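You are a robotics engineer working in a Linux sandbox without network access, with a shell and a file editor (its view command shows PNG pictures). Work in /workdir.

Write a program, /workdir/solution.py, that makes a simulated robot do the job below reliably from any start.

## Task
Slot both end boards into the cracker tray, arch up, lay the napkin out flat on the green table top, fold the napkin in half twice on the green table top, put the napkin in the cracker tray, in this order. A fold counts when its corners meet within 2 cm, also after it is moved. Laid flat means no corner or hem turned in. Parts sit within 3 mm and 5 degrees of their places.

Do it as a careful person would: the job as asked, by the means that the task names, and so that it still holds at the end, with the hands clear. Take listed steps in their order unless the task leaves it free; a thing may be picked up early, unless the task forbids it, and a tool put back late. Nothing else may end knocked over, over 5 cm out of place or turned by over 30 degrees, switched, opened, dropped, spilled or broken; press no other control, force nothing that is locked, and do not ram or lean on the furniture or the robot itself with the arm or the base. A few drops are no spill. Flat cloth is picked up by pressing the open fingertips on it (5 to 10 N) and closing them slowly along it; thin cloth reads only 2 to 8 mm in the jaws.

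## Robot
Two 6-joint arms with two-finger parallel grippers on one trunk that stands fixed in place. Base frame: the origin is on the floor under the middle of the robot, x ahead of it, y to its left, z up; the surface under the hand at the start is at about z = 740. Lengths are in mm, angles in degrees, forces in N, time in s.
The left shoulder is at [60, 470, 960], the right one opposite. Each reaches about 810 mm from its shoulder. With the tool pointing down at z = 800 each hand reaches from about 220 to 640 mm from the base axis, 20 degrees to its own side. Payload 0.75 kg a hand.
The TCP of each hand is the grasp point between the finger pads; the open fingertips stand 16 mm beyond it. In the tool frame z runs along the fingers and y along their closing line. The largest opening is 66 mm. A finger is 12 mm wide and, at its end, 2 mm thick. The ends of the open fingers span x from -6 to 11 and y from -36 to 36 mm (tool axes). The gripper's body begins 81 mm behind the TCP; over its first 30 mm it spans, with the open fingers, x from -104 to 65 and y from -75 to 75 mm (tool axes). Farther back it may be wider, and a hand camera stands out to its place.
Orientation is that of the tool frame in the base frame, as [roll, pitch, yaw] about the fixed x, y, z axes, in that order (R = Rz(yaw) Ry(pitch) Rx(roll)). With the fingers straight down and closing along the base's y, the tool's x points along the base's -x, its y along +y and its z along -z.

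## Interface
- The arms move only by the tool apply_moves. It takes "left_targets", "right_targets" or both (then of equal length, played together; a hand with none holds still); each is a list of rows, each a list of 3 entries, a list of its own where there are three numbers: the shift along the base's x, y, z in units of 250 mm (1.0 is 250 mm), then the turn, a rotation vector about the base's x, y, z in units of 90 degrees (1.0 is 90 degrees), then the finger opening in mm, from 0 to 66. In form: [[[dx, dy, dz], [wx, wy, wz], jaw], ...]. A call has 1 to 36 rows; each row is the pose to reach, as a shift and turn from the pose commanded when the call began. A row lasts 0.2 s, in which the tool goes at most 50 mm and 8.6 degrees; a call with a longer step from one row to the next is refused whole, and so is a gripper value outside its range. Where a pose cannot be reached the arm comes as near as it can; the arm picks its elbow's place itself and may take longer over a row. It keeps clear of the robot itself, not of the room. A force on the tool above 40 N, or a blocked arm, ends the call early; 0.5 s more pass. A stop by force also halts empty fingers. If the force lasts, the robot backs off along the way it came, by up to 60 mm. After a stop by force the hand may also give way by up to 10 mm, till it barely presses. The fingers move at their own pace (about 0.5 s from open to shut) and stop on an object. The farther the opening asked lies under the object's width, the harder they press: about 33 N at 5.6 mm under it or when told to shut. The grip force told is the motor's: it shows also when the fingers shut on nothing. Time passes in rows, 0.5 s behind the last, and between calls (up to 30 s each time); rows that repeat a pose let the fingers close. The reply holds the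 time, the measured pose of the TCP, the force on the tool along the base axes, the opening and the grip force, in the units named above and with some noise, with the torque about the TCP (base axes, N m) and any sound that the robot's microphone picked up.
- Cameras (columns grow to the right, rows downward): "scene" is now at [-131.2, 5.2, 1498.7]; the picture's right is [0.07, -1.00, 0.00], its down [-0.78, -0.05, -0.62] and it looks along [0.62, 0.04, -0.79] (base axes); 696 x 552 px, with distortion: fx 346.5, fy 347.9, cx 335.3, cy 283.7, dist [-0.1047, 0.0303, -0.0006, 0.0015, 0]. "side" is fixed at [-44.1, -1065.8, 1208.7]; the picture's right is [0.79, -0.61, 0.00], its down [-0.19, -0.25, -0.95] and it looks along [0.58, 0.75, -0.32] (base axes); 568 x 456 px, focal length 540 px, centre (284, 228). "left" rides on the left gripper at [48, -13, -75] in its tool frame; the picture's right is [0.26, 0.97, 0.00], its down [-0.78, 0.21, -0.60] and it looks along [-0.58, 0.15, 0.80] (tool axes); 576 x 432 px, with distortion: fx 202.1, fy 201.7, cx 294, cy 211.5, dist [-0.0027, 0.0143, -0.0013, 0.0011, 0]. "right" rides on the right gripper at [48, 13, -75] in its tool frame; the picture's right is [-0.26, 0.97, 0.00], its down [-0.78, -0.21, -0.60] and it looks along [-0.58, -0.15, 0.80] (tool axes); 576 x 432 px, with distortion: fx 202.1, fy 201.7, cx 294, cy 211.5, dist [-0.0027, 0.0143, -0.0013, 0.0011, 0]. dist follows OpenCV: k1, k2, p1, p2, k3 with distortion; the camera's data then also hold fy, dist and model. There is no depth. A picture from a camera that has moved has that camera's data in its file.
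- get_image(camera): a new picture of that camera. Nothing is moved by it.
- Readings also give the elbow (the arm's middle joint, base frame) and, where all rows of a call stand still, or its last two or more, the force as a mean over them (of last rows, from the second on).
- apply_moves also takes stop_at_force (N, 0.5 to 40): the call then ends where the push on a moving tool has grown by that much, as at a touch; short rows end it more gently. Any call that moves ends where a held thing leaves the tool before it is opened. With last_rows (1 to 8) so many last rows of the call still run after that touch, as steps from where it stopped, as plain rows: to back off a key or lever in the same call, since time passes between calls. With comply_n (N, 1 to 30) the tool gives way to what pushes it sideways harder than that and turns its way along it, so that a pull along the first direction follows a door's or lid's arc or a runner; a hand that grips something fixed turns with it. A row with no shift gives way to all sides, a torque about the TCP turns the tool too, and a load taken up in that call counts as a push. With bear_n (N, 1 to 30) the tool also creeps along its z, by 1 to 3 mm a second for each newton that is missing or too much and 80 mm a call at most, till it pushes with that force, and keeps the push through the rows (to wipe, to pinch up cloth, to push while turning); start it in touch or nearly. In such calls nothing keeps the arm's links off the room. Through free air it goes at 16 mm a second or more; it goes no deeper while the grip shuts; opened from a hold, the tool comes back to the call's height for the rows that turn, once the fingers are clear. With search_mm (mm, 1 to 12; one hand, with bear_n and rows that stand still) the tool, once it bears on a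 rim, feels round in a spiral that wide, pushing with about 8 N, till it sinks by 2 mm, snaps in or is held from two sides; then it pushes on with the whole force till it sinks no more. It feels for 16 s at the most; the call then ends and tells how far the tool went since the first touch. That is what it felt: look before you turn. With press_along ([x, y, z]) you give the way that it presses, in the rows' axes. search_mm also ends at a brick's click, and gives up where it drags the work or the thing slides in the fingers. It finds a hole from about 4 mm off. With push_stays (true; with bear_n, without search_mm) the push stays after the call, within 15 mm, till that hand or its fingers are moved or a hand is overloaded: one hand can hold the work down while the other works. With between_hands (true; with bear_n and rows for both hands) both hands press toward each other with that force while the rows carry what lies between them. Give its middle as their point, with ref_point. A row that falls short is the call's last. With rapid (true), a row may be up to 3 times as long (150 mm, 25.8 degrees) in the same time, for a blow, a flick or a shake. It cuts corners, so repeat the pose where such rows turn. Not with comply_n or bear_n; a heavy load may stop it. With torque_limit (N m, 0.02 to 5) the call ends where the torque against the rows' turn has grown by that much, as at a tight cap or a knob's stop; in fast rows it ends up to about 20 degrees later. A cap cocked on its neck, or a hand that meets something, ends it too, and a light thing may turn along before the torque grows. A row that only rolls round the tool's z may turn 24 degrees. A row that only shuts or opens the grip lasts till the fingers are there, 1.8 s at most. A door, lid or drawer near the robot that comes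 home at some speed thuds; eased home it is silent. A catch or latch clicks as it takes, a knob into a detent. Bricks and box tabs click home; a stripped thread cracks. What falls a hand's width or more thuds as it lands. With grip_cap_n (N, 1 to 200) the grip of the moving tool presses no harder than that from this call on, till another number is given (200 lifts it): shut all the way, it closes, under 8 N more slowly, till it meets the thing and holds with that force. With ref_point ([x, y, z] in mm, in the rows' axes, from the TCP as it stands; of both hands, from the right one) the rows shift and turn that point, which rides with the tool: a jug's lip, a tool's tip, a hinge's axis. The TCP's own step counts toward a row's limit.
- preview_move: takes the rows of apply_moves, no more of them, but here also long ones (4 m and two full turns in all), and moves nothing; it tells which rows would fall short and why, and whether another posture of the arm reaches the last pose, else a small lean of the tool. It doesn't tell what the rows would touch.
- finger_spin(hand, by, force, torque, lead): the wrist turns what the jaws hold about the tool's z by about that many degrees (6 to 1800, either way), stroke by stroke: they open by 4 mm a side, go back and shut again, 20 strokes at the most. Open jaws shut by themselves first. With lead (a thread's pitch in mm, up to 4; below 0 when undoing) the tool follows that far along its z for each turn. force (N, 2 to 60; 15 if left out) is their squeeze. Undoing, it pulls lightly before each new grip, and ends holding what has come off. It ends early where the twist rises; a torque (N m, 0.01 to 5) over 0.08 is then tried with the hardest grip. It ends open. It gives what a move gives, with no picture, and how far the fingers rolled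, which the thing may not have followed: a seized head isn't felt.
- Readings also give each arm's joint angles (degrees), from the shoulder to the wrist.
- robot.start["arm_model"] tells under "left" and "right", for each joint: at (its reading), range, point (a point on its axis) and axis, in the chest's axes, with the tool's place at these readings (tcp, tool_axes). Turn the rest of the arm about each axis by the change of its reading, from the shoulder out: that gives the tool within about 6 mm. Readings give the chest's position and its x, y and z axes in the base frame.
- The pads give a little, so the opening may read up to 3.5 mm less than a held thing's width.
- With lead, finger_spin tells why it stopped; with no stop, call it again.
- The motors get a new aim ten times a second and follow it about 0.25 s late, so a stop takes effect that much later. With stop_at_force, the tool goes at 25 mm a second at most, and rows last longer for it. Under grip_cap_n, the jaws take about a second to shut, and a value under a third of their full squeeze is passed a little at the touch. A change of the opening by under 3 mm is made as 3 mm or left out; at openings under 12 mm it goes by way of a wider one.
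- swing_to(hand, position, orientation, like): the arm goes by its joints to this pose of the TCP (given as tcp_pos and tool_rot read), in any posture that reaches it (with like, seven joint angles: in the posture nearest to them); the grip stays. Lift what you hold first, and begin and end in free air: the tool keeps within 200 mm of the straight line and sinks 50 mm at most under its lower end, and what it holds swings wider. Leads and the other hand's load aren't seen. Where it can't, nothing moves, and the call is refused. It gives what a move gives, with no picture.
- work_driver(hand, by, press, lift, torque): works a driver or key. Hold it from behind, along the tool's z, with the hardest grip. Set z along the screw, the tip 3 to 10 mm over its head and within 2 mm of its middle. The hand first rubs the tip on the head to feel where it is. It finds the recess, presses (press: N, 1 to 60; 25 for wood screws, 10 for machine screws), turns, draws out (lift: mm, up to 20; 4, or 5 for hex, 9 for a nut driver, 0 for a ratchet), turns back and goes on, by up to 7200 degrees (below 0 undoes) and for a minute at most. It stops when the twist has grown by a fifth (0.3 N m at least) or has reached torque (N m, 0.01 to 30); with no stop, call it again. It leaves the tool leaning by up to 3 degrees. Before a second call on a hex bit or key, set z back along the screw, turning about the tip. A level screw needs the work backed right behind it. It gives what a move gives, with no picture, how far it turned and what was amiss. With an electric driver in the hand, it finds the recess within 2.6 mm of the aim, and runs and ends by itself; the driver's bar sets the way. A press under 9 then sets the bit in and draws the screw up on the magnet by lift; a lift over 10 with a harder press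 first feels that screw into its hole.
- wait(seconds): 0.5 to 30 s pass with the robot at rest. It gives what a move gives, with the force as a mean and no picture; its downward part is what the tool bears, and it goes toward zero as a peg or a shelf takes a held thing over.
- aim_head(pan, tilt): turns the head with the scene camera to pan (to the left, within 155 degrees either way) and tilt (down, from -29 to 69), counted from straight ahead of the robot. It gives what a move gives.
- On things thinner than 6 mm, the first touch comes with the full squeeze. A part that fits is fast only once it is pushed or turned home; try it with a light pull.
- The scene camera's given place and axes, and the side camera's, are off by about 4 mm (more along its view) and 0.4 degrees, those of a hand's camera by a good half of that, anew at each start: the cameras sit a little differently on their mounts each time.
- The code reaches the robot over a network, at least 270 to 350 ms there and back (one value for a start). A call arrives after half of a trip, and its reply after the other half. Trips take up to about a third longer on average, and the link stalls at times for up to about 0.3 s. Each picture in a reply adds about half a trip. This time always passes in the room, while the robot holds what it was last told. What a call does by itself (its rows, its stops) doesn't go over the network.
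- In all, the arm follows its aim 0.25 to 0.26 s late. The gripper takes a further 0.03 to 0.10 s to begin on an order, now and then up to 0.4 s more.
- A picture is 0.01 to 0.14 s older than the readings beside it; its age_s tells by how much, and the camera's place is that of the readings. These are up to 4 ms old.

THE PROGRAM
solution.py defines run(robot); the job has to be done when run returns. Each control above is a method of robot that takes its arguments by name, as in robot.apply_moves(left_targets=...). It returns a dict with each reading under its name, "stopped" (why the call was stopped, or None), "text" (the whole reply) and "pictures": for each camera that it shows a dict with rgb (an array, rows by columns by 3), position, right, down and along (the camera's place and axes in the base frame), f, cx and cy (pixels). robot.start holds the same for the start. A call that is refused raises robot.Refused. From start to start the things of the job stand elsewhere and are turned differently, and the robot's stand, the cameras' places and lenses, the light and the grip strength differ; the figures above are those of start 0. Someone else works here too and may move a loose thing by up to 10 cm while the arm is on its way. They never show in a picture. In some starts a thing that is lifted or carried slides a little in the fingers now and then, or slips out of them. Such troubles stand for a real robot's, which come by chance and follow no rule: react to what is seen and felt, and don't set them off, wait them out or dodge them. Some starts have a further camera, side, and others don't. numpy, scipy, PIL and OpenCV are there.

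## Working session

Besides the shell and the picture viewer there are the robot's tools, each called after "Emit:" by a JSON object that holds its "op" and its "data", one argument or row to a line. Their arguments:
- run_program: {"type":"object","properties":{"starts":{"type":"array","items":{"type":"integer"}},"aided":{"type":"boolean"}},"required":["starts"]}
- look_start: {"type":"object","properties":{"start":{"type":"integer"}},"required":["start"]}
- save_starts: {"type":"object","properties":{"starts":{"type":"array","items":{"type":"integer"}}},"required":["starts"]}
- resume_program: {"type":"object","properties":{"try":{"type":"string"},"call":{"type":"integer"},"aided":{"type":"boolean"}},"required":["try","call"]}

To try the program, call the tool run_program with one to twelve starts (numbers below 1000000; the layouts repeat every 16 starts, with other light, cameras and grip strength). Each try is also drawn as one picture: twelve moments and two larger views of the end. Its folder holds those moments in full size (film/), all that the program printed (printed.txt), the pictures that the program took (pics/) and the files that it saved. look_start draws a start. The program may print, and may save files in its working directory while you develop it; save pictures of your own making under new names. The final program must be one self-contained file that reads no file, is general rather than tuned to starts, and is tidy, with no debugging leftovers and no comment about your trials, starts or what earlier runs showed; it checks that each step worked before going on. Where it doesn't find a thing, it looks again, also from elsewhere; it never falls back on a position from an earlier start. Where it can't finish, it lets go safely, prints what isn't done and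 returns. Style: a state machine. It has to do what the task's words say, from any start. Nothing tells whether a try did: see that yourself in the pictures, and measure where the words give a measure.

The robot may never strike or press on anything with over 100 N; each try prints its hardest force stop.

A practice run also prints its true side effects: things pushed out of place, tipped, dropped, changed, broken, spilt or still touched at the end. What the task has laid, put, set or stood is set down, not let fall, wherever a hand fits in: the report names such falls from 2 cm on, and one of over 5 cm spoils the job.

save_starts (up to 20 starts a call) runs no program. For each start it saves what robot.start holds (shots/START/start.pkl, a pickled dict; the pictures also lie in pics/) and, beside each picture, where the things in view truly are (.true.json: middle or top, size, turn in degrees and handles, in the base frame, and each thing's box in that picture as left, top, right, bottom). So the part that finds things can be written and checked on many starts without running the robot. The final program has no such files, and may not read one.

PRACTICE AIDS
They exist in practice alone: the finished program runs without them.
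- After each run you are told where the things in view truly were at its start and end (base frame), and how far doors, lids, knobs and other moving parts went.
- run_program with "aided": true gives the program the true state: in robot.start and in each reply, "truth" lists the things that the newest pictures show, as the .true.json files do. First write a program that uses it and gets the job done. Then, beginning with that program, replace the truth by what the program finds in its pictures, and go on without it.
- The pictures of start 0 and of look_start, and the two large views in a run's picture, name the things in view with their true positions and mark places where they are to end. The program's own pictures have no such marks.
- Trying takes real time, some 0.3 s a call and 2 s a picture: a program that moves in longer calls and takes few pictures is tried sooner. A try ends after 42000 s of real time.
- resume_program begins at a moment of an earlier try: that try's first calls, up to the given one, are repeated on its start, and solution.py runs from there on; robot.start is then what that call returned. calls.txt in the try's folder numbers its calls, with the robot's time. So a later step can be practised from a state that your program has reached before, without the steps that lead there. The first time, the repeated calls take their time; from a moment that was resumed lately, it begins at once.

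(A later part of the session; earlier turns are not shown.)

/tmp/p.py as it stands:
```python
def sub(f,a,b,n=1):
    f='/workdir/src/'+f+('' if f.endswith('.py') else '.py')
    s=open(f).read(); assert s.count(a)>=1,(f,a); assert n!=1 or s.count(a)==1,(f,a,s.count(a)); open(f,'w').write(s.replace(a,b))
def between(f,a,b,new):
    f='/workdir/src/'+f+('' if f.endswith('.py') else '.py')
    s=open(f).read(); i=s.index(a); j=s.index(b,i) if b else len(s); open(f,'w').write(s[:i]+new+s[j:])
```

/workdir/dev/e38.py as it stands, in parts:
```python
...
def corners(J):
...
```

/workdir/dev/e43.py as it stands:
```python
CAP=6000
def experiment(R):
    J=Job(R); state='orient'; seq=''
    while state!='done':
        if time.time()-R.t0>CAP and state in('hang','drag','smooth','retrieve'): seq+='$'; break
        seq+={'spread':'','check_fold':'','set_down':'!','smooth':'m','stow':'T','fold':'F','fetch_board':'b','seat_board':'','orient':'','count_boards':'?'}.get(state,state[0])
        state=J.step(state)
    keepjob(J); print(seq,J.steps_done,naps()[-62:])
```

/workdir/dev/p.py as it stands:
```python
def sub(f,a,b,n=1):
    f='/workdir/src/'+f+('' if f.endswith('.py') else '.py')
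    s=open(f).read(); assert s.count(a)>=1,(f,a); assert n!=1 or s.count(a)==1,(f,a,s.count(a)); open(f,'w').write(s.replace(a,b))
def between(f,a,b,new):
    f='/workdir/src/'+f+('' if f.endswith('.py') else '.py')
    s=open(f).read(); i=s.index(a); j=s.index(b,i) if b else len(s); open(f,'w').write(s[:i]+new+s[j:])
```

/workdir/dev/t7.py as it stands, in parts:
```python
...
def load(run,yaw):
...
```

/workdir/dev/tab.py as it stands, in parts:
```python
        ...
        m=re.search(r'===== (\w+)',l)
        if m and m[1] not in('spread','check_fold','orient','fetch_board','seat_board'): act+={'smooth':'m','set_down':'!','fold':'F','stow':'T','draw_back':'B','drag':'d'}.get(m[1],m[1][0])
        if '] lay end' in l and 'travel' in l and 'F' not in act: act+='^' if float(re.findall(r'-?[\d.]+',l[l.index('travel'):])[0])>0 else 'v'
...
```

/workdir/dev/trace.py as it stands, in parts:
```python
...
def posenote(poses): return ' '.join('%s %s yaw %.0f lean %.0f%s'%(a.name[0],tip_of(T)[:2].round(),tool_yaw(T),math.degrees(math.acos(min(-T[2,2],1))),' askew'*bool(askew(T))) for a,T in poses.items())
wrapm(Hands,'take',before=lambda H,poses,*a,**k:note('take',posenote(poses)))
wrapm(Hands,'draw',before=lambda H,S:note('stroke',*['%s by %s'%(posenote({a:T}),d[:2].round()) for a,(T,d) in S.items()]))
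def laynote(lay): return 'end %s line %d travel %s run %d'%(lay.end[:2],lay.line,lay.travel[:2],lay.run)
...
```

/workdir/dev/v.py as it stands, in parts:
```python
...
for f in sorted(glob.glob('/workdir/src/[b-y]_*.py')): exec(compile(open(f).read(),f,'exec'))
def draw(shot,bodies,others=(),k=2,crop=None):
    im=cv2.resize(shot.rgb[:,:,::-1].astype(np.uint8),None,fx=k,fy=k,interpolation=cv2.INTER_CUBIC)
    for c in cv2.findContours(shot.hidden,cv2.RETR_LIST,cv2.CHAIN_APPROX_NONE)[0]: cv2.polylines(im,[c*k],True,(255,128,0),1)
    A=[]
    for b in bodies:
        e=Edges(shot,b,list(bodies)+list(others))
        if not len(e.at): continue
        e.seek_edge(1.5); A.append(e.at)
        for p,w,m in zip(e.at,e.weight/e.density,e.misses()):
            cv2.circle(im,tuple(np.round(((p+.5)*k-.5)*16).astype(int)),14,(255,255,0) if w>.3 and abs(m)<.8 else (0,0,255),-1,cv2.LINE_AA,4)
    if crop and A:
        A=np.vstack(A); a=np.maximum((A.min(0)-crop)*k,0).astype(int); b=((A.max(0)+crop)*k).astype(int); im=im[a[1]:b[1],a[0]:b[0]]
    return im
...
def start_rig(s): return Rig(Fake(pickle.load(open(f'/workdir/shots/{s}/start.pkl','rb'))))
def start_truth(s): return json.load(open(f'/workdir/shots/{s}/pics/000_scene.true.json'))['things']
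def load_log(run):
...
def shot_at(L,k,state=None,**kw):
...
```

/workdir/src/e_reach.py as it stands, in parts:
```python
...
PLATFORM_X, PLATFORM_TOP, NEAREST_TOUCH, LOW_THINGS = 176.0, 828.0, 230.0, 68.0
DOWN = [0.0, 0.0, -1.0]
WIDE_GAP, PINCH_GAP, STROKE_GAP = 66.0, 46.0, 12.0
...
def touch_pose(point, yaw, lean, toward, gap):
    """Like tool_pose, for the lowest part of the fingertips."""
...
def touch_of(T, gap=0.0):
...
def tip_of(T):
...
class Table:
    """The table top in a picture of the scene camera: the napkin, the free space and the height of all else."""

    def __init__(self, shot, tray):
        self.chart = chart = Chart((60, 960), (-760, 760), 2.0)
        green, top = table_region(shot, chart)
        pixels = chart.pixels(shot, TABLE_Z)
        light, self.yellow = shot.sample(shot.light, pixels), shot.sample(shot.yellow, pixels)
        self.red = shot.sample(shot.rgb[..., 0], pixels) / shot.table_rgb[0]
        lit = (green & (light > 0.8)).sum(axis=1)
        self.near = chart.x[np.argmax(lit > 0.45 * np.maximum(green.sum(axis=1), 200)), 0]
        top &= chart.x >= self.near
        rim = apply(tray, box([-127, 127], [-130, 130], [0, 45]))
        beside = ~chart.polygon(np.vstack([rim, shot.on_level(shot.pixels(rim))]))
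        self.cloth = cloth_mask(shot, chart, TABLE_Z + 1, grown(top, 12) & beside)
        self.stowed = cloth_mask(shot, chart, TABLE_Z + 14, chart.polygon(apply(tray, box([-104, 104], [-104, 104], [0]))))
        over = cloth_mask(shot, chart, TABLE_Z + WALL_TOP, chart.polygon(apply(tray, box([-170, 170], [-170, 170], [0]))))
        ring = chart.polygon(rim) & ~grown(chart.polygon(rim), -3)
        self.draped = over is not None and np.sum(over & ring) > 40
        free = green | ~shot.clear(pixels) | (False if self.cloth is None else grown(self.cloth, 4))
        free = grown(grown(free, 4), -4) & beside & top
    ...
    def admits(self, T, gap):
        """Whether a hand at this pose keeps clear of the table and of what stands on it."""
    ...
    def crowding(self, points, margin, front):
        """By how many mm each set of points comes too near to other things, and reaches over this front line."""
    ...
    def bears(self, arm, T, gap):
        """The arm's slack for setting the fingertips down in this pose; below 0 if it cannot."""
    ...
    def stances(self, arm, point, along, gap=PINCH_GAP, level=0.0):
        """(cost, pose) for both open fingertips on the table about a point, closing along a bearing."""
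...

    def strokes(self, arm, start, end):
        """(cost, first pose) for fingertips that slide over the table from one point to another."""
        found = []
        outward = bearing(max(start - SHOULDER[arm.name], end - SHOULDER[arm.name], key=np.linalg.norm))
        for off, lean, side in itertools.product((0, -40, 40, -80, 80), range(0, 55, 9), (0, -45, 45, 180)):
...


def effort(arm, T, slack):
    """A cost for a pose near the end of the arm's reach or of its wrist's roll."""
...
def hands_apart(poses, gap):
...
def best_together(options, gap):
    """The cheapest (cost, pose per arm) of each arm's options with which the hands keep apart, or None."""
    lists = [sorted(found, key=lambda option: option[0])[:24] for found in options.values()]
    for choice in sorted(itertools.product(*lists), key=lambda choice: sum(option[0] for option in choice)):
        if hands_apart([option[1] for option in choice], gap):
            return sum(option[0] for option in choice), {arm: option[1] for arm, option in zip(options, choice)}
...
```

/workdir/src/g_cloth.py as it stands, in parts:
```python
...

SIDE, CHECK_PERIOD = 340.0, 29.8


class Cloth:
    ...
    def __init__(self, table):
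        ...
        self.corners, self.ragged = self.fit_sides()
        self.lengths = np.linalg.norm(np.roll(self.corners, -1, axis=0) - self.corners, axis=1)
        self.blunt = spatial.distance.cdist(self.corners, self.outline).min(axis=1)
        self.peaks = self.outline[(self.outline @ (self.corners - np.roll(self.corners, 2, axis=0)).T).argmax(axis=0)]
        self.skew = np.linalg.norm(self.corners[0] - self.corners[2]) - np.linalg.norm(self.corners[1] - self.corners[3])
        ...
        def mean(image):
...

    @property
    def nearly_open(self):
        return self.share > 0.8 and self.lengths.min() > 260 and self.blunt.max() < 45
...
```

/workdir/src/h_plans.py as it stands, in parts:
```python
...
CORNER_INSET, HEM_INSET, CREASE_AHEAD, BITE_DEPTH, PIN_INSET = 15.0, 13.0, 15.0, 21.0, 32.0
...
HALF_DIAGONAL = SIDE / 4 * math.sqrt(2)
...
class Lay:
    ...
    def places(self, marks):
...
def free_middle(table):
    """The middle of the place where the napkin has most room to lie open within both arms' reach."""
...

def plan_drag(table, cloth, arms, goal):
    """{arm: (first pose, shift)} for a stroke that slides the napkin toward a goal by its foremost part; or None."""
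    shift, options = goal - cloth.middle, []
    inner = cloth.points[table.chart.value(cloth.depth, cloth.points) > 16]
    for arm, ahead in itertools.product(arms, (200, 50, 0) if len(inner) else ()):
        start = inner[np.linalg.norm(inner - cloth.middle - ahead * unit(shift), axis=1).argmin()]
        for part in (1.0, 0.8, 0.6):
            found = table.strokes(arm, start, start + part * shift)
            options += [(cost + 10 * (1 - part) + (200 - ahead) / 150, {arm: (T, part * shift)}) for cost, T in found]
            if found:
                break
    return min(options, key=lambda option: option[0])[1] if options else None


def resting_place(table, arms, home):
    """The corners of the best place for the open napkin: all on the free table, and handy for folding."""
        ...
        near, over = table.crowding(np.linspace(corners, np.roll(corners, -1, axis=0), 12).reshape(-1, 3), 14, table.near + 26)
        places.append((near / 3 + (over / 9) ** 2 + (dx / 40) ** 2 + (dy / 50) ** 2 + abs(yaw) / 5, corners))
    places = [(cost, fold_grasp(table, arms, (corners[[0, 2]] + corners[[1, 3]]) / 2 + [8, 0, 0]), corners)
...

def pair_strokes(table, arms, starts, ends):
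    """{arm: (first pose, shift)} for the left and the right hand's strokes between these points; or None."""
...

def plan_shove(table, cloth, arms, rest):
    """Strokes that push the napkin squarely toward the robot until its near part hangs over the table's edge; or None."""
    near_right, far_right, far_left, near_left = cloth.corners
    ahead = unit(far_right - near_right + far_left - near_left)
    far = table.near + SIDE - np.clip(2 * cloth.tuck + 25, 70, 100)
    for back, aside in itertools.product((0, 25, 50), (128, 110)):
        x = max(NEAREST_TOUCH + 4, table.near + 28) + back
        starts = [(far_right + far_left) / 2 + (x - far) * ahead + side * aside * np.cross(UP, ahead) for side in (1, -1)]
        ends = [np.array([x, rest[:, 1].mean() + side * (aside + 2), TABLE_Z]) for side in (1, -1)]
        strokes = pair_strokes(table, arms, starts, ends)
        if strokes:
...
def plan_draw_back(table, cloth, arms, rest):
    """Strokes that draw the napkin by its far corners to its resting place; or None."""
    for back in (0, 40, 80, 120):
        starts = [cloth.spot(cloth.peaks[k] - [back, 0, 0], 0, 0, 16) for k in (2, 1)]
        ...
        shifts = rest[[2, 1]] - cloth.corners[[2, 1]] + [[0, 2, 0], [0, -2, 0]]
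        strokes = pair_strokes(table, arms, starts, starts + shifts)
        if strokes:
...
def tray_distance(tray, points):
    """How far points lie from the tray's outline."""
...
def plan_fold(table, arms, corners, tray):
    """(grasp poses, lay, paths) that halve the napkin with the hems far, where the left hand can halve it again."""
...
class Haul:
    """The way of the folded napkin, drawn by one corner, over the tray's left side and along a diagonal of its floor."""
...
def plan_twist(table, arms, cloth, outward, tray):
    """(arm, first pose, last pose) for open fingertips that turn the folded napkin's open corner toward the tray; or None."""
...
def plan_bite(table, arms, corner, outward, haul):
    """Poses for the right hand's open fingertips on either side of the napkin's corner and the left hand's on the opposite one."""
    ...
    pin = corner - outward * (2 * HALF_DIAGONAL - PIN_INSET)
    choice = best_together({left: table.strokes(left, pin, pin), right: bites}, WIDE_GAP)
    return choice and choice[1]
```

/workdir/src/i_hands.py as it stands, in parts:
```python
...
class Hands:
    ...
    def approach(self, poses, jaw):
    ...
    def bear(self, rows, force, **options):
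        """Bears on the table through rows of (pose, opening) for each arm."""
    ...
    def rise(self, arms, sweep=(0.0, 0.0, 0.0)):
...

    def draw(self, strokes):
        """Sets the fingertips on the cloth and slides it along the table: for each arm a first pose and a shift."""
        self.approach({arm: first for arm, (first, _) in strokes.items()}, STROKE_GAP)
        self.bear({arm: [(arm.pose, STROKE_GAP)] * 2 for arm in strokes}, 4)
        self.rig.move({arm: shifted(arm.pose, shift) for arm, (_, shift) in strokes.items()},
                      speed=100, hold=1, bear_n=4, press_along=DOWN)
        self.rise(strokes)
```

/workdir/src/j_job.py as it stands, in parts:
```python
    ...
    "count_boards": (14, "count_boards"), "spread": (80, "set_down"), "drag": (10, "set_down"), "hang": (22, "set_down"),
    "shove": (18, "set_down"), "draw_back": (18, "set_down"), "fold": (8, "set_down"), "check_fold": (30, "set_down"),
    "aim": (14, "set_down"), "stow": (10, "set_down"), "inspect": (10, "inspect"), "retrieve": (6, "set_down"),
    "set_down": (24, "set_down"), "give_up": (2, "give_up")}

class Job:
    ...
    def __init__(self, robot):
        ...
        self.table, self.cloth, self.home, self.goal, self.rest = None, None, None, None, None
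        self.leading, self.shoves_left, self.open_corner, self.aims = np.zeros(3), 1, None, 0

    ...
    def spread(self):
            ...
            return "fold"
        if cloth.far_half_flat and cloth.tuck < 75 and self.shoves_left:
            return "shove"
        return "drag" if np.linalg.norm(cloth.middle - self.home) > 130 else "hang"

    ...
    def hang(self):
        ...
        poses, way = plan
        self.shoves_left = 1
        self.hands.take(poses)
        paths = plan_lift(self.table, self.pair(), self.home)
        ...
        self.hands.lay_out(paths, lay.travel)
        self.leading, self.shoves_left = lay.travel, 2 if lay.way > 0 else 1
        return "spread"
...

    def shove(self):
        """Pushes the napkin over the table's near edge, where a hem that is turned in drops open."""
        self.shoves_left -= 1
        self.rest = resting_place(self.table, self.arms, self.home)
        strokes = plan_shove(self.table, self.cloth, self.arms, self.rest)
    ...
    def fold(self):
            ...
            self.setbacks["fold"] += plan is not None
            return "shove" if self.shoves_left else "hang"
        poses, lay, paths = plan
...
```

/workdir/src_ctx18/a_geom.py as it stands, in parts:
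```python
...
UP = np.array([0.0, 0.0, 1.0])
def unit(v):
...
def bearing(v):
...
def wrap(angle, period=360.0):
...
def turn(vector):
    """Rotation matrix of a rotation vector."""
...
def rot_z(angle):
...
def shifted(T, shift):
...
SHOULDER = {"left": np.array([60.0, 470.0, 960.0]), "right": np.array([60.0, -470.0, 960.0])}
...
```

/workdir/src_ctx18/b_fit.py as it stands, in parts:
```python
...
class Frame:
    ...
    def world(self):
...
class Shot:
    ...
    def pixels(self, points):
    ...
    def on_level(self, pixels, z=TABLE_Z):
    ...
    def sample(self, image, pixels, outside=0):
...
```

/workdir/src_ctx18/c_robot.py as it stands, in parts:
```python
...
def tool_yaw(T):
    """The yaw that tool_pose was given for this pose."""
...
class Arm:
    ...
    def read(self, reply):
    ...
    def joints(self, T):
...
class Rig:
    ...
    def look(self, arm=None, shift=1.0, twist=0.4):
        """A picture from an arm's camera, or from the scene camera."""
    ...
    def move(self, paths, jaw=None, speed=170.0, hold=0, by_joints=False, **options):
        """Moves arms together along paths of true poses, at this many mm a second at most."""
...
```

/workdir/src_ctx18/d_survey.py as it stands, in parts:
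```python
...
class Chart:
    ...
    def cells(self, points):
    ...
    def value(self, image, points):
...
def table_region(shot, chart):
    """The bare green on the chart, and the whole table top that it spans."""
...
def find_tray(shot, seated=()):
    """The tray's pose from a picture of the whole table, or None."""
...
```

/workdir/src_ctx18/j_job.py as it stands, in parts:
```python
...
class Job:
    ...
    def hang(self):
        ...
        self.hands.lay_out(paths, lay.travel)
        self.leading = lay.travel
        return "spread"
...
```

```bash
cd /workdir; cat > /tmp/ed3.py <<'E'
import sys; sys.path.insert(0,'/workdir/dev')
from p import *
between('e_reach','    def strokes(','def effort','''    def strokes(self, arm, points, spin=0.0):
        """(cost, path) for fingertips that slide over the table through these points while they turn by this angle."""
        found, outward = [], bearing(max(np.subtract(points, SHOULDER[arm.name]), key=np.linalg.norm))
        for off, lean, side in itertools.product((0, -40, 40, -80, 80), range(0, 55, 9), (0, -45, 45, 180)):
            path, slack = [], 90.0 if lean or not side else -1.0
            for point, part in zip(points, np.linspace(-0.5, 0.5, len(points))):
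                if slack > 0:
                    path.append(touch_pose(point, outward + 180 + off + part * spin, lean, outward + side, STROKE_GAP))
                    slack = min(slack, self.bears(arm, path[-1], STROKE_GAP))
            if slack > 0 and np.abs(np.diff([arm.joints(T) for T in path], axis=0)).max(initial=0) < 70:
                found.append(((lean / 25) ** 2 + (off / 90) ** 2 + max(11 - slack, 0) / 6, path))
        return found


''')
sub('e_reach','''    """The cheapest (cost, pose per arm) of each arm's options with which the hands keep apart, or None."""''','''    """The cheapest (cost, pose or path per arm) of each arm's options with which the hands keep apart, or None."""''')
sub('e_reach','''        if hands_apart([option[1] for option in choice], gap):''','''        if all(hands_apart(poses, gap) for poses in zip(*(np.reshape(option[1], (-1, 4, 4)) for option in choice))):''')
between('h_plans','def plan_drag(','def resting_place','''def plan_drag(table, cloth, arms, goal):
    """{arm: path} for a stroke that slides the napkin toward a goal by its foremost part; or None."""
    shift, options = goal - cloth.middle, []
    inner = cloth.points[table.chart.value(cloth.depth, cloth.points) > 16]
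    for arm, ahead in itertools.product(arms, (200, 50, 0) if len(inner) else ()):
        start = inner[np.linalg.norm(inner - cloth.middle - ahead * unit(shift), axis=1).argmin()]
        for part in (1.0, 0.8, 0.6):
            found = table.strokes(arm, np.linspace(start, start + part * shift, 3))
            options += [(cost + 10 * (1 - part) + (200 - ahead) / 150, {arm: path}) for cost, path in found]
            if found:
                break
    return min(options, key=lambda option: option[0])[1] if options else None


''')
between('h_plans','def pair_strokes','def plan_shove','''def pair_strokes(table, arms, courses, spin=0.0):
    """Paths for the left and the right fingertips through a series of pairs of points; or None."""
    choice = best_together({arm: table.strokes(arm, courses[:, k], spin) for k, arm in enumerate(arms)}, STROKE_GAP)
    return choice and choice[1]


def plan_quarter_turn(table, cloth, arms, rest, way):
    """Strokes that turn the open napkin onto its resting place, counter-clockwise (way 1) or clockwise; or None."""
    start, end, parts = cloth.corners.mean(axis=0), rest.mean(axis=0), np.linspace(0, 1, 7)
    spin = 90 * way + wrap(bearing(rest[1] - rest[0]) - bearing(cloth.normals[1]))

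    def courses(points, bulge):
        return np.array([start + part * (end - start) + np.multiply(bulge, math.sin(math.pi * part))
                         + (points - start) @ rot_z(part * spin).T for part in parts])

    options = []
    for bulge in itertools.product(range(-80, 21, 20), range(-20, 101, 20), [0]):
        near, over = table.crowding(courses(cloth.outline[::4], bulge)[1:-1].reshape(-1, 3), 10, table.near)
        options.append((near + (over / 45) ** 2 + np.linalg.norm(bulge) / 50, bulge))
    for (cost, bulge), part in itertools.product(sorted(options)[:4], (0.72, 0.55)):
        grips = start + part * (cloth.corners[[2, 0] if way > 0 else [3, 1]] - start)
        strokes = cost < 22 and pair_strokes(table, arms, courses(grips, bulge), spin)
        if strokes:
            return strokes
    return None


''')
sub('h_plans','''    near_right, far_right, far_left, near_left = cloth.corners
    ahead = unit(far_right - near_right + far_left - near_left)
''','''    far_middle, ahead = cloth.corners[1:3].mean(axis=0), cloth.normals[1]
''')
sub('h_plans','starts = [(far_right + far_left) / 2 + (x - far)','starts = [far_middle + (x - far)')
sub('h_plans','strokes = pair_strokes(table, arms, starts, ends)','strokes = pair_strokes(table, arms, np.linspace(starts, ends, 3))')
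sub('h_plans','strokes = pair_strokes(table, arms, starts, starts + shifts)','strokes = pair_strokes(table, arms, np.linspace(starts, starts + shifts, 3))')
sub('h_plans','{left: table.strokes(left, pin, pin), right: bites}','{left: [(cost, T) for cost, (T,) in table.strokes(left, [pin])], right: bites}')
between('i_hands','    def draw(',None,'''    def draw(self, strokes):
        """Sets the fingertips on the cloth and slides it over the table along these paths."""
        self.approach({arm: path[0] for arm, path in strokes.items()}, STROKE_GAP)
        self.bear({arm: [(arm.pose, STROKE_GAP)] * 2 for arm in strokes}, 4)
        self.rig.move({arm: [shifted(T, (arm.pose - path[0])[:3, 3]) for T in path[1:]] for arm, path in strokes.items()},
                      speed=100, hold=1, bear_n=4, press_along=DOWN)
        self.rise(strokes)
''')
between('g_cloth','    @property\n    def far_half_flat','    @property\n    def flaws','''    def worst_hem(self, suspect):
        """The hem that seems most turned in. Missing length is put down to the hem on the suspect side, or else the near one."""
        bent, short = np.maximum(self.blunt - 4, 0), np.maximum(SIDE + 3 - self.lengths, 0)
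        need = bent + np.roll(bent, -1) + np.maximum(self.ragged - 5, 0) + 0.5 * np.maximum(np.roll(short, 1), np.roll(short, -1))
        return np.argmax((need + 0.5) * np.where(self.normals @ suspect > 0.7, 1.6, 1) * [0.8, 0.7, 0.8, 1])

''')
sub('g_cloth','''        self.blunt = ''','''        sides = np.roll(self.corners, -1, axis=0) - self.corners
        self.normals = np.array([unit(sides[k - 1] - sides[k - 3]) for k in range(4)])
        self.blunt = ''')
sub('g_cloth','''        self.lengths = np.linalg.norm(np.roll(self.corners, -1, axis=0) - self.corners, axis=1)
        sides = np.roll(self.corners, -1, axis=0) - self.corners
''','''        sides = np.roll(self.corners, -1, axis=0) - self.corners
        self.lengths = np.linalg.norm(sides, axis=1)
''')
sub('g_cloth','SIDE, CHECK_PERIOD = 340.0, 29.8','SIDE, CHECK_PERIOD = 340.0, 29.8\nRIGHT_HEM, FAR_HEM, LEFT_HEM, NEAR_HEM = range(4)')
sub('j_job','self.leading, self.shoves_left, self.open_corner, self.aims = np.zeros(3), 1, None, 0','self.leading, self.smoothing, self.open_corner, self.aims = np.zeros(3), [], None, 0')
sub('j_job','''        if cloth.far_half_flat and cloth.tuck < 75 and self.shoves_left:
            return "shove"
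''','''        if cloth.nearly_open and len(self.smoothing) < 9:
            if cloth.worst_hem(self.leading) != NEAR_HEM:
                return "turn"
            if self.smoothing[-2:] != ["shove", "shove"]:
                return "shove"
''')
sub('j_job','        self.shoves_left = 1\n','        self.smoothing = []\n')
sub('j_job','self.leading, self.shoves_left = lay.travel, 2 if lay.way > 0 else 1','self.leading = lay.travel')
sub('j_job','        self.shoves_left -= 1\n','        self.smoothing.append("shove")\n')
sub('j_job','"shove" if self.shoves_left else "hang"','"hang" if self.smoothing[-2:] == ["shove", "shove"] else "shove"')
sub('j_job','    def shove(self):','''    def turn(self):
        """Gives the napkin a quarter turn on the table, to bring its worst hem toward the robot."""
        self.smoothing.append("turn")
        rest = resting_place(self.table, self.arms, self.home)
        for way in {RIGHT_HEM: [-1], FAR_HEM: [-1, 1], LEFT_HEM: [1]}[self.cloth.worst_hem(self.leading)]:
            strokes = plan_quarter_turn(self.table, self.cloth, self.arms, rest, way)
            if strokes:
                self.hands.draw(strokes)
                self.leading = rot_z(90 * way) @ self.leading
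                return "spread"
        return "hang"

    def shove(self):''')
sub('j_job','''    "shove": (18, "set_down"), "draw_back": (18, "set_down"), "fold": (8, "set_down"), "check_fold": (30, "set_down"),
    "aim": (14, "set_down"), "stow": (10, "set_down"), "inspect": (10, "inspect"), "retrieve": (6, "set_down"),
    "set_down": (24, "set_down"), "give_up": (2, "give_up")}''','''    "turn": (24, "set_down"), "shove": (24, "set_down"), "draw_back": (24, "set_down"), "fold": (8, "set_down"),
    "check_fold": (30, "set_down"), "aim": (14, "set_down"), "stow": (10, "set_down"), "inspect": (10, "inspect"),
    "retrieve": (6, "set_down"), "set_down": (24, "set_down"), "give_up": (2, "give_up")}''')
E
python3 /tmp/ed3.py
python3 - <<'E'
f='/workdir/dev/trace.py'; s=open(f).read()
s=s.replace("""['%s by %s'%(posenote({a:T}),d[:2].round()) for a,(T,d) in S.items()]""","""['%s by %s'%(posenote({a:P[0]}),(tip_of(P[-1])-tip_of(P[0]))[:2].round()) for a,P in S.items()]""")
open(f,'w').write(s)
f='/workdir/dev/e43.py'; s=open(f).read()
s=s.replace("'smooth':'m',","'shove':'i','draw_back':'',").replace("('hang','drag','smooth','retrieve')","('hang','drag','shove','turn','retrieve')")
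open(f,'w').write(s)
f='/workdir/dev/tab.py'; s=open(f).read()
s=s.replace("'smooth':'m',","'smooth':'m','shove':'i',"); open(f,'w').write(s)
E
cat > dev/t71.py <<'E'
from v import *
import time,multiprocessing as mp
def pn(S): return S and ' '.join('%s%s>%s l%.0f'%(a.name[0],tip_of(P[0])[:2].round().astype(int),tip_of(P[-1])[:2].round().astype(int),math.degrees(math.acos(min(-P[0][2,2],1)))) for a,P in S.items())
class Sq:
    tuck=30
    def __init__(s,C):
        s.corners=s.peaks=C; s.outline=np.linspace(C,np.roll(C,-1,0),150,axis=1).reshape(-1,3); d=np.roll(C,-1,0)-C; s.normals=np.array([unit(d[k-1]) for k in range(4)])
    def spot(s,p,*a): return p+[-16,-16*np.sign(p[1]-s.corners[:,1].mean()),0]
def one(s):
    g=start_rig(s); sh=g.look(); tray=find_tray(sh,[]); t=Table(sh,tray); arms=(g.left,g.right); home=free_middle(t); t0=time.time()
    rest=resting_place(t,arms,home); out='%d near %d home %s rest %s yaw %.0f draped %s (%.0fs)'%(s,t.near,home[:2],rest.mean(0)[:2]-home[:2],bearing(rest[1]-rest[0]),t.draped,time.time()-t0)
    C=home+np.array([[-1,-1,0],[1,-1,0],[1,1,0],[-1,1,0]])*173; q=Sq(C); t0=time.time()
    out+=' turn %s %s'%tuple(bool(plan_quarter_turn(t,q,arms,rest,w)) for w in(1,-1))
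    S=plan_shove(t,q,arms,rest); out+='\n  shove %s'%pn(S)
    if S: P=S[g.left]; out+=' back %s'%pn(plan_draw_back(t,Sq(C+(tip_of(P[-1])-tip_of(P[0]))*[1,1,0]),arms,rest))
    out+=' (%.0fs)'%(time.time()-t0)
    p=plan_fold(t,arms,rest,tray)
    if p is None: return out+' NO FOLD'
    poses,lay,paths=p
    c0=lay.end+15*lay.travel; q.corners=np.array([c0,c0-173*lay.across,c0-173*(lay.across+lay.travel),c0-173*lay.travel]); o=-unit(lay.travel+lay.across)
    p=plan_twist(t,arms,q,o,tray)
    if p is None: return out+' NO TWIST'
    a,A,B=p; ang=wrap(tool_yaw(B)-tool_yaw(A)); m=q.corners.mean(0)+(touch_of(B)-touch_of(A))*[1,1,0]; o=rot_z(ang)@o; D=m+o*HALF_DIAGONAL; H=Haul(tray,m)
    P=plan_bite(t,arms,D,o,H)
    return out+' bite %s'%(P and [round(math.degrees(math.acos(min(-T[2,2],1)))) for T in P.values()])
if __name__=='__main__':
    with mp.Pool(2) as p: print('\n'.join(p.map(one,[int(a) for a in sys.argv[1:]] or range(16))))
E
cd dev; time python3 t71.py
```

```text
0 near 246 home [430.  50.] rest [16.  0.] yaw 0 draped False (2s) turn True True
  shove l[376 178]>[274 180] l0 r[376 -78]>[274 -80] l0 back l[489 207]>[607 207] l18 r[ 489 -102]>[ 607 -106] l27 (1s) bite [9, 15]
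1 near 302 home [480. 158.] rest [24.  0.] yaw 0 draped False (1s) turn False False
  shove l[426 286]>[330 288] l0 r[429  34]>[333  32] l18 back None (2s) bite None
2 near 256 home [440.  50.] rest [16.  0.] yaw 0 draped False (3s) turn True True
  shove l[386 178]>[284 180] l0 r[386 -78]>[284 -80] l0 back l[499 207]>[617 207] l18 r[ 500 -100]>[ 618 -104] l27 (1s) bite [9, 15]
3 near 256 home [440.  74.] rest [16. 12.] yaw 0 draped False (2s) turn True True
  shove l[386 202]>[284 216] l0 r[386 -54]>[284 -44] l0 back l[460 243]>[578 243] l9 r[459 -75]>[577 -79] l27 (1s) bite [9, 15]
4 near 226 home [410. 122.] rest [16. 36.] yaw 0 draped False (2s) turn False True
  shove l[356 250]>[254 288] l0 r[356  -6]>[254  28] l0 back l[425 317]>[543 317] l0 r[428   6]>[546   2] l27 (1s) bite [0, 20]
5 near 248 home [430.  50.] rest [16.  0.] yaw 0 draped False (2s) turn True True
  shove l[376 178]>[276 180] l0 r[376 -78]>[276 -80] l0 back l[491 207]>[607 207] l18 r[ 491 -102]>[ 607 -106] l27 (0s) bite [9, 15]
6 near 224 home [400.  74.] rest [ 8. 24.] yaw 0 draped False (2s) turn True False
  shove l[346 202]>[252 228] l0 r[346 -54]>[252 -32] l0 back l[463 257]>[565 257] l0 r[467 -54]>[569 -58] l27 (0s) bite [0, 20]
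7 near 296 home [470.  62.] rest [24. 12.] yaw 0 draped False (2s) turn True True
  shove l[416 190]>[324 204] l0 r[416 -66]>[324 -56] l0 back l[500 231]>[616 231] l18 r[499 -78]>[615 -82] l27 (1s) bite [18, 10]
8 near 234 home [420.  86.] rest [16.  0.] yaw 0 draped False (2s) turn True True
  shove l[366 214]>[262 216] l0 r[366 -42]>[262 -44] l0 back l[481 243]>[601 243] l9 r[478 -70]>[598 -74] l45 (1s) bite [9, 20]
9 near 218 home [400.  86.] rest [16. 12.] yaw 0 draped False (2s) turn True True
  shove l[342 217]>[242 231] l9 r[346 -42]>[246 -32] l0 back l[462 255]>[578 255] l9 r[459 -50]>[575 -54] l27 (1s) bite [9, 15]
10 near 224 home [400. 158.] rest [24. 12.] yaw 0 draped False (2s) turn False True
  shove l[346 286]>[252 300] l0 r[343  37]>[249  47] l9 back l[423 329]>[541 329] l0 r[424  22]>[542  18] l36 (2s) bite [18, 10]
11 near 244 home [430.  50.] rest [16.  0.] yaw 0 draped False (2s) turn True True
  shove l[376 178]>[272 180] l0 r[376 -78]>[272 -80] l0 back l[487 207]>[607 207] l18 r[ 489 -107]>[ 609 -111] l36 (1s) bite [9, 15]
12 near 246 home [430.  50.] rest [8. 0.] yaw 0 draped False (2s) turn True True
  shove l[376 178]>[274 180] l0 r[376 -78]>[274 -80] l0 back l[489 207]>[599 207] l18 r[ 489 -102]>[ 599 -106] l27 (0s) bite [9, 15]
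13 near 224 home [400.  98.] rest [24. 24.] yaw 0 draped False (2s) turn True True
  shove l[346 226]>[252 252] l0 r[346 -30]>[252  -8] l0 back l[423 281]>[541 281] l0 r[428 -39]>[546 -43] l27 (1s) bite [0, 20]
14 near 240 home [430.  62.] rest [ 8. 12.] yaw 0 draped False (2s) turn False False
  shove l[376 190]>[268 204] l0 r[376 -66]>[268 -56] l0 back l[476 226]>[592 226] l27 r[483 -78]>[599 -82] l27 (0s) bite [0, 20]
15 near 222 home [400. 170.] rest [24.  0.] yaw 0 draped False (2s) turn False True
  shove l[342 301]>[246 303] l9 r[343  49]>[247  47] l18 back l[381 329]>[501 329] l0 r[384  18]>[504  14] l27 (2s) bite [9, 20]
real	0m33.193s
user	1m3.278s
sys	0m0.753s
```

```bash
cd /workdir/dev; cat > t72.py <<'E'
from v import *
ims=[]
for s in range(16):
    g=start_rig(s); sh=g.look(); tray=find_tray(sh,[]); t=Table(sh,tray); ch=t.chart
    green,top=table_region(sh,ch); eye=sh.frame.world[:3,3]
    rows=green.sum(1); first=ch.x[np.argmax(rows>150),0]
    print(s,'near',t.near,'first green',first,'occl %.0f'%(176+(176-eye[0])*88/(eye[2]-828)),[x.get('size') for x in start_truth(s) if 'table' in x['name']])
    if s in(1,14,6,10):
        im=sh.sample(sh.rgb,ch.pixels(sh,740))[:,:,::-1].astype(np.uint8).copy(); im[(t.berth>0)&(t.berth<4)]=(0,0,255)
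        rest=resting_place(t,(g.left,g.right),free_middle(t)); cv2.polylines(im,[ch.cells(rest)[:,::-1].astype(np.int32)],True,(255,0,0),1); ims.append(im[::-1,::-1])
cv2.imwrite('/workdir/v/a.png',np.vstack([np.hstack(ims[:2]),np.hstack(ims[2:])]))
E
python3 t72.py
```

```text
0 near 246.0 first green 234.0 occl 216 [[1180.0, 680.0]]
1 near 302.0 first green 286.0 occl 217 [[1180.0, 680.0]]
2 near 256.0 first green 244.0 occl 218 [[1180.0, 680.0]]
3 near 256.0 first green 246.0 occl 215 [[1180.0, 680.0]]
4 near 226.0 first green 220.0 occl 217 [[1180.0, 680.0]]
5 near 248.0 first green 238.0 occl 215 [[1180.0, 680.0]]
6 near 224.0 first green 220.0 occl 216 [[1180.0, 680.0]]
7 near 296.0 first green 284.0 occl 217 [[1180.0, 680.0]]
8 near 234.0 first green 228.0 occl 215 [[1180.0, 680.0]]
9 near 218.0 first green 214.0 occl 217 [[1180.0, 680.0]]
10 near 224.0 first green 220.0 occl 217 [[1180.0, 680.0]]
11 near 244.0 first green 234.0 occl 218 [[1180.0, 680.0]]
12 near 246.0 first green 234.0 occl 218 [[1180.0, 680.0]]
13 near 224.0 first green 220.0 occl 216 [[1180.0, 680.0]]
14 near 240.0 first green 228.0 occl 219 [[1180.0, 680.0]]
15 near 222.0 first green 218.0 occl 216 [[1180.0, 680.0]]
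```

View /workdir/v/a.png

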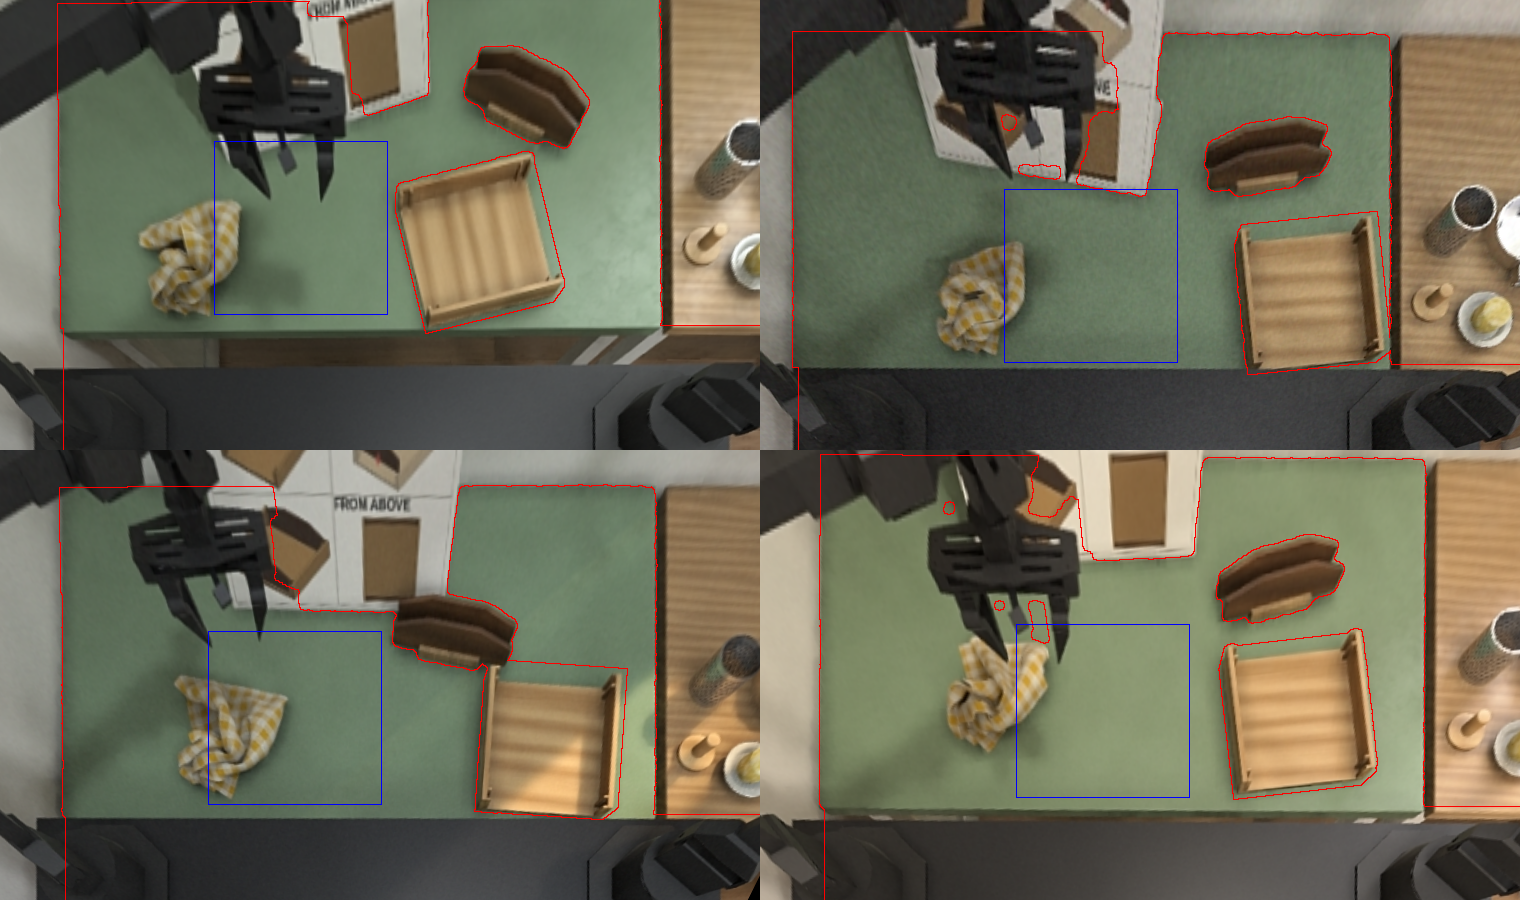

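```bash
cd /workdir/dev; cat > /tmp/ed4.py <<'E'
import sys; sys.path.insert(0,'/workdir/dev')
from p import *
sub('e_reach','''        top &= chart.x >= self.near
''','''        hidden = shot.on_level(shot.pixels([[PLATFORM_X, 0, PLATFORM_TOP]]))[0, 0]
        self.edge = self.near + 8 if self.near > hidden + 18 else hidden - 12
        top &= chart.x >= self.near
''')
sub('e_reach','''    """The table top in a picture of the scene camera: the napkin, the free space and the height of all else."""''','''    """The table top in a picture of the scene camera: the napkin, the free space and the height of all else.

    The top is seen from x = near on; its edge may lie nearer, hidden by the robot's platform.
    """''')
sub('h_plans','far = table.near + SIDE - np.clip(2 * cloth.tuck + 25, 70, 100)','far = table.edge + SIDE - np.clip(2 * cloth.tuck + 30, 80, 110)')
sub('h_plans','x = max(NEAREST_TOUCH + 4, table.near + 28) + back','x = max(NEAREST_TOUCH + 4, table.edge + 22, table.near + 8) + back')
sub('h_plans','for back in (0, 40, 80, 120):','for back in (0, 40, 80, 120, 160, 200):')
sub('h_plans','itertools.product(sorted(options)[:4], (0.72, 0.55))','itertools.product(sorted(options)[:8], (0.72, 0.56, 0.44))')
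sub('h_plans','''        places.append((near / 3 + (over / 9) ** 2 + (dx / 40) ** 2 + (dy / 50) ** 2 + abs(yaw) / 5, corners))''','''        reach = max(math.dist(corners[:2, :2].mean(axis=0), SHOULDER["right"][:2]) - 560, 0)
        places.append((near / 3 + (over / 9) ** 2 + reach / 15 + (dx / 40) ** 2 + (dy / 50) ** 2 + abs(yaw) / 5, corners))''')
E
python3 /tmp/ed4.py
python3 - <<'E'
s=open('t71.py').read()
s=s.replace("g=start_rig(s); sh=g.look(); tray=find_tray(sh,[]);","""g,sh,tray=scene(s);""").replace("def one(s):","""def scene(s):
    if s<16: g=start_rig(s); sh=g.look(); return g,sh,find_tray(sh,[])
    run='061_start%d'%s; L=load_log(run); st=sorted(glob.glob('/workdir/runs/%s/state_*.pkl'%run),key=lambda f:int(f[:-4].split('_')[-1]))[-1]
    k=[i for i,e in enumerate(L) if e[0]=='get_image' and e[1]['camera']=='scene']; k=([i for i in k if i>62] or k[-1:])[0]
    g,sh=shot_at(L,k,st); return g,sh,pickle.load(open(st,'rb'))['tray']
def one(s):""").replace("'%d near %d home","'%d near %d edge %d home").replace("%(s,t.near,home","%(s,t.near,t.edge,home")
open('t71.py','w').write(s)
E
time python3 t71.py 1 32 33 35 36 38 39 40 41 43 45 47
```

```text
1 near 302 edge 310 home [480. 158.] rest [ 8. 12.] yaw 0 draped False (2s) turn False False
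  shove l[425 286]>[332 300] l0 r[428  34]>[335  44] l18 back l[384 329]>[485 329] l0 r[391  15]>[492  11] l27 (7s) bite None
32 near 248 edge 256 home [430.  50.] rest [16.  0.] yaw 0 draped False (3s) turn True True
  shove l[375 178]>[278 180] l0 r[375 -78]>[278 -80] l0 back l[494 207]>[607 207] l18 r[ 494 -102]>[ 607 -106] l27 (1s) bite [9, 15]
33 near 298 edge 306 home [460. 158.] rest [16. 12.] yaw 0 draped False (1s) turn False False
  shove l[405 286]>[328 300] l0 r[408  34]>[331  44] l18 back l[380 329]>[473 329] l0 r[387  15]>[480  11] l27 (2s) bite None
35 near 250 edge 258 home [430.  74.] rest [16. 24.] yaw 0 draped False (2s) turn True True
  shove l[375 202]>[280 228] l0 r[375 -54]>[280 -32] l0 back l[452 257]>[563 257] l0 r[456 -54]>[567 -58] l27 (1s) bite [9, 15]
36 near 226 edge 203 home [410. 122.] rest [16.  0.] yaw 0 draped False (2s) turn True True
  shove l[388 250]>[259 252] l0 r[386   2]>[257   0] l9 back l[398 281]>[543 281] l0 r[401 -30]>[546 -34] l27 (1s) bite [9, 15]
38 near 228 edge 204 home [400.  50.] rest [ 16. -12.] yaw 0 draped False (2s) turn True True
  shove l[351 181]>[232 171] l18 r[351 -85]>[232 -99] l9 back l[445 200]>[580 200] l27 r[ 442 -114]>[ 577 -118] l18 (1s) bite [9, 20]
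39 near 296 edge 304 home [480.  50.] rest [16.  0.] yaw 0 draped False (2s) turn True True
  shove l[425 178]>[326 180] l0 r[425 -78]>[326 -80] l0 back l[502 207]>[617 207] l18 r[ 502 -102]>[ 617 -106] l27 (1s) bite [0, 20]
40 near 228 edge 204 home [410.  86.] rest [16.  0.] yaw 0 draped False (2s) turn True True
  shove l[361 217]>[232 219] l18 r[362 -47]>[233 -49] l9 back l[446 243]>[591 243] l9 r[444 -70]>[589 -74] l36 (1s) bite [9, 15]
41 near 220 edge 204 home [400.  50.] rest [16.  0.] yaw 0 draped False (2s) turn True True
  shove l[377 178]>[259 180] l0 r[377 -78]>[259 -80] l0 back l[443 207]>[578 207] l9 r[442 -98]>[ 576 -102] l18 (1s) bite [9, 15]
43 near 242 edge 250 home [420.  62.] rest [24.  0.] yaw 0 draped False (2s) turn True True
  shove l[365 190]>[272 192] l0 r[365 -66]>[272 -68] l0 back l[488 219]>[605 219] l18 r[490 -95]>[607 -99] l36 (1s) bite [9, 15]
45 near 218 edge 204 home [400. 110.] rest [16.  0.] yaw 0 draped False (2s) turn True True
  shove l[378 238]>[259 240] l0 r[378 -18]>[259 -20] l0 back l[438 269]>[573 269] l0 r[443 -51]>[577 -55] l36 (1s) bite [9, 15]
47 near 228 edge 204 home [420. 146.] rest [16.  0.] yaw -6 draped False (1s) turn True True
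  shove l[400 274]>[261 276] l0 r[393  22]>[255  20] l18 back None (1s) bite [0, 20]
real	0m35.859s
user	1m5.001s
sys	0m1.112s
```

```bash
cd /workdir/dev; cat > /tmp/ed5.py <<'E'
import sys; sys.path.insert(0,'/workdir/dev')
from p import *
between('h_plans','def plan_draw_back','def fold_grasp','''def plan_draw_back(table, cloth, arms, rest):
    """Strokes that draw the napkin to its resting place, as near its far corners as the hands reach; or None."""
    options = {arm: [] for arm in arms}
    for (arm, k, side), back, inward in itertools.product(zip(arms, (2, 1), (1, -1)), range(0, 201, 40), (0, 50, 100)):
        start = cloth.spot(cloth.peaks[k] - [back, side * inward, 0], 0, 0, 16)
        if start is not None and len(options[arm]) < 40:
            course = np.linspace(start, start + rest[k] - cloth.corners[k] + [0, 2 * side, 0], 3)
            options[arm] += [(cost + (back + inward) / 20, path) for cost, path in table.strokes(arm, course)]
    choice = best_together(options, STROKE_GAP)
    return choice and choice[1]


''')
E
python3 /tmp/ed5.py
cat > t73.py <<'E'
from t71 import *
g,sh,tray=scene(33); t=Table(sh,tray); arms=(g.left,g.right); home=free_middle(t); rest=resting_place(t,arms,home)
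poses,lay,paths=plan_fold(t,arms,rest,tray); q=Sq(rest)
c0=lay.end+15*lay.travel; q.corners=np.array([c0,c0-173*lay.across,c0-173*(lay.across+lay.travel),c0-173*lay.travel]); o=-unit(lay.travel+lay.across)
a,A,B=plan_twist(t,arms,q,o,tray); ang=wrap(tool_yaw(B)-tool_yaw(A)); m=q.corners.mean(0)+(touch_of(B)-touch_of(A))*[1,1,0]; o=rot_z(ang)@o; D=m+o*HALF_DIAGONAL; H=Haul(tray,m)
print(m,D,o,tray_distance(tray,D),H.side,H.rim)
S=t.stances(g.right,D-o*BITE_DEPTH,bearing(o)+90,WIDE_GAP); print([(round(c,1),round(T[:3,0]@o,2),bool(H.path(g.right,T))) for c,T in S])
pin=D-o*(2*HALF_DIAGONAL-PIN_INSET); print(pin,len(t.strokes(g.left,[pin])))
for lean in range(0,50,5):
    T=touch_pose(D-o*BITE_DEPTH,bearing(o),-lean,bearing(o),66); print(lean,round(g.right.slack(T)),round(g.right.slack(shifted(T,UP*45))),t.admits(T,66),end='; ')
E
python3 t73.py; python3 t71.py 33 47
```

```text
[421.5 113.5 740. ] [456.24  -1.58 740.  ] [ 0.29 -0.96  0.  ] 51.937961380767064 -1 66.0
[(np.float64(2.4), np.float64(-0.94), True), (np.float64(2.4), np.float64(-0.91), True)]
[396.01 197.94 740.  ] 81
0 -90 -90 True; 5 -90 -90 True; 10 -90 -90 True; 15 -2 2 False; 20 2 7 False; 25 5 9 False; 30 6 11 False; 35 7 12 False; 40 8 13 False; 45 7 13 False; 33 near 298 edge 306 home [460. 158.] rest [16. 12.] yaw 0 draped False (1s) turn False False
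  shove l[405 286]>[328 300] l0 r[408  34]>[331  44] l18 back l[543 323]>[636 323] l27 r[387  15]>[480  11] l27 (2s) bite None
47 near 228 edge 204 home [420. 146.] rest [16.  0.] yaw -6 draped False (1s) turn True True
  shove l[400 274]>[261 276] l0 r[393  22]>[255  20] l18 back l[445 309]>[617 290] l18 r[321  45]>[457  23] l27 (1s) bite [0, 20]
```

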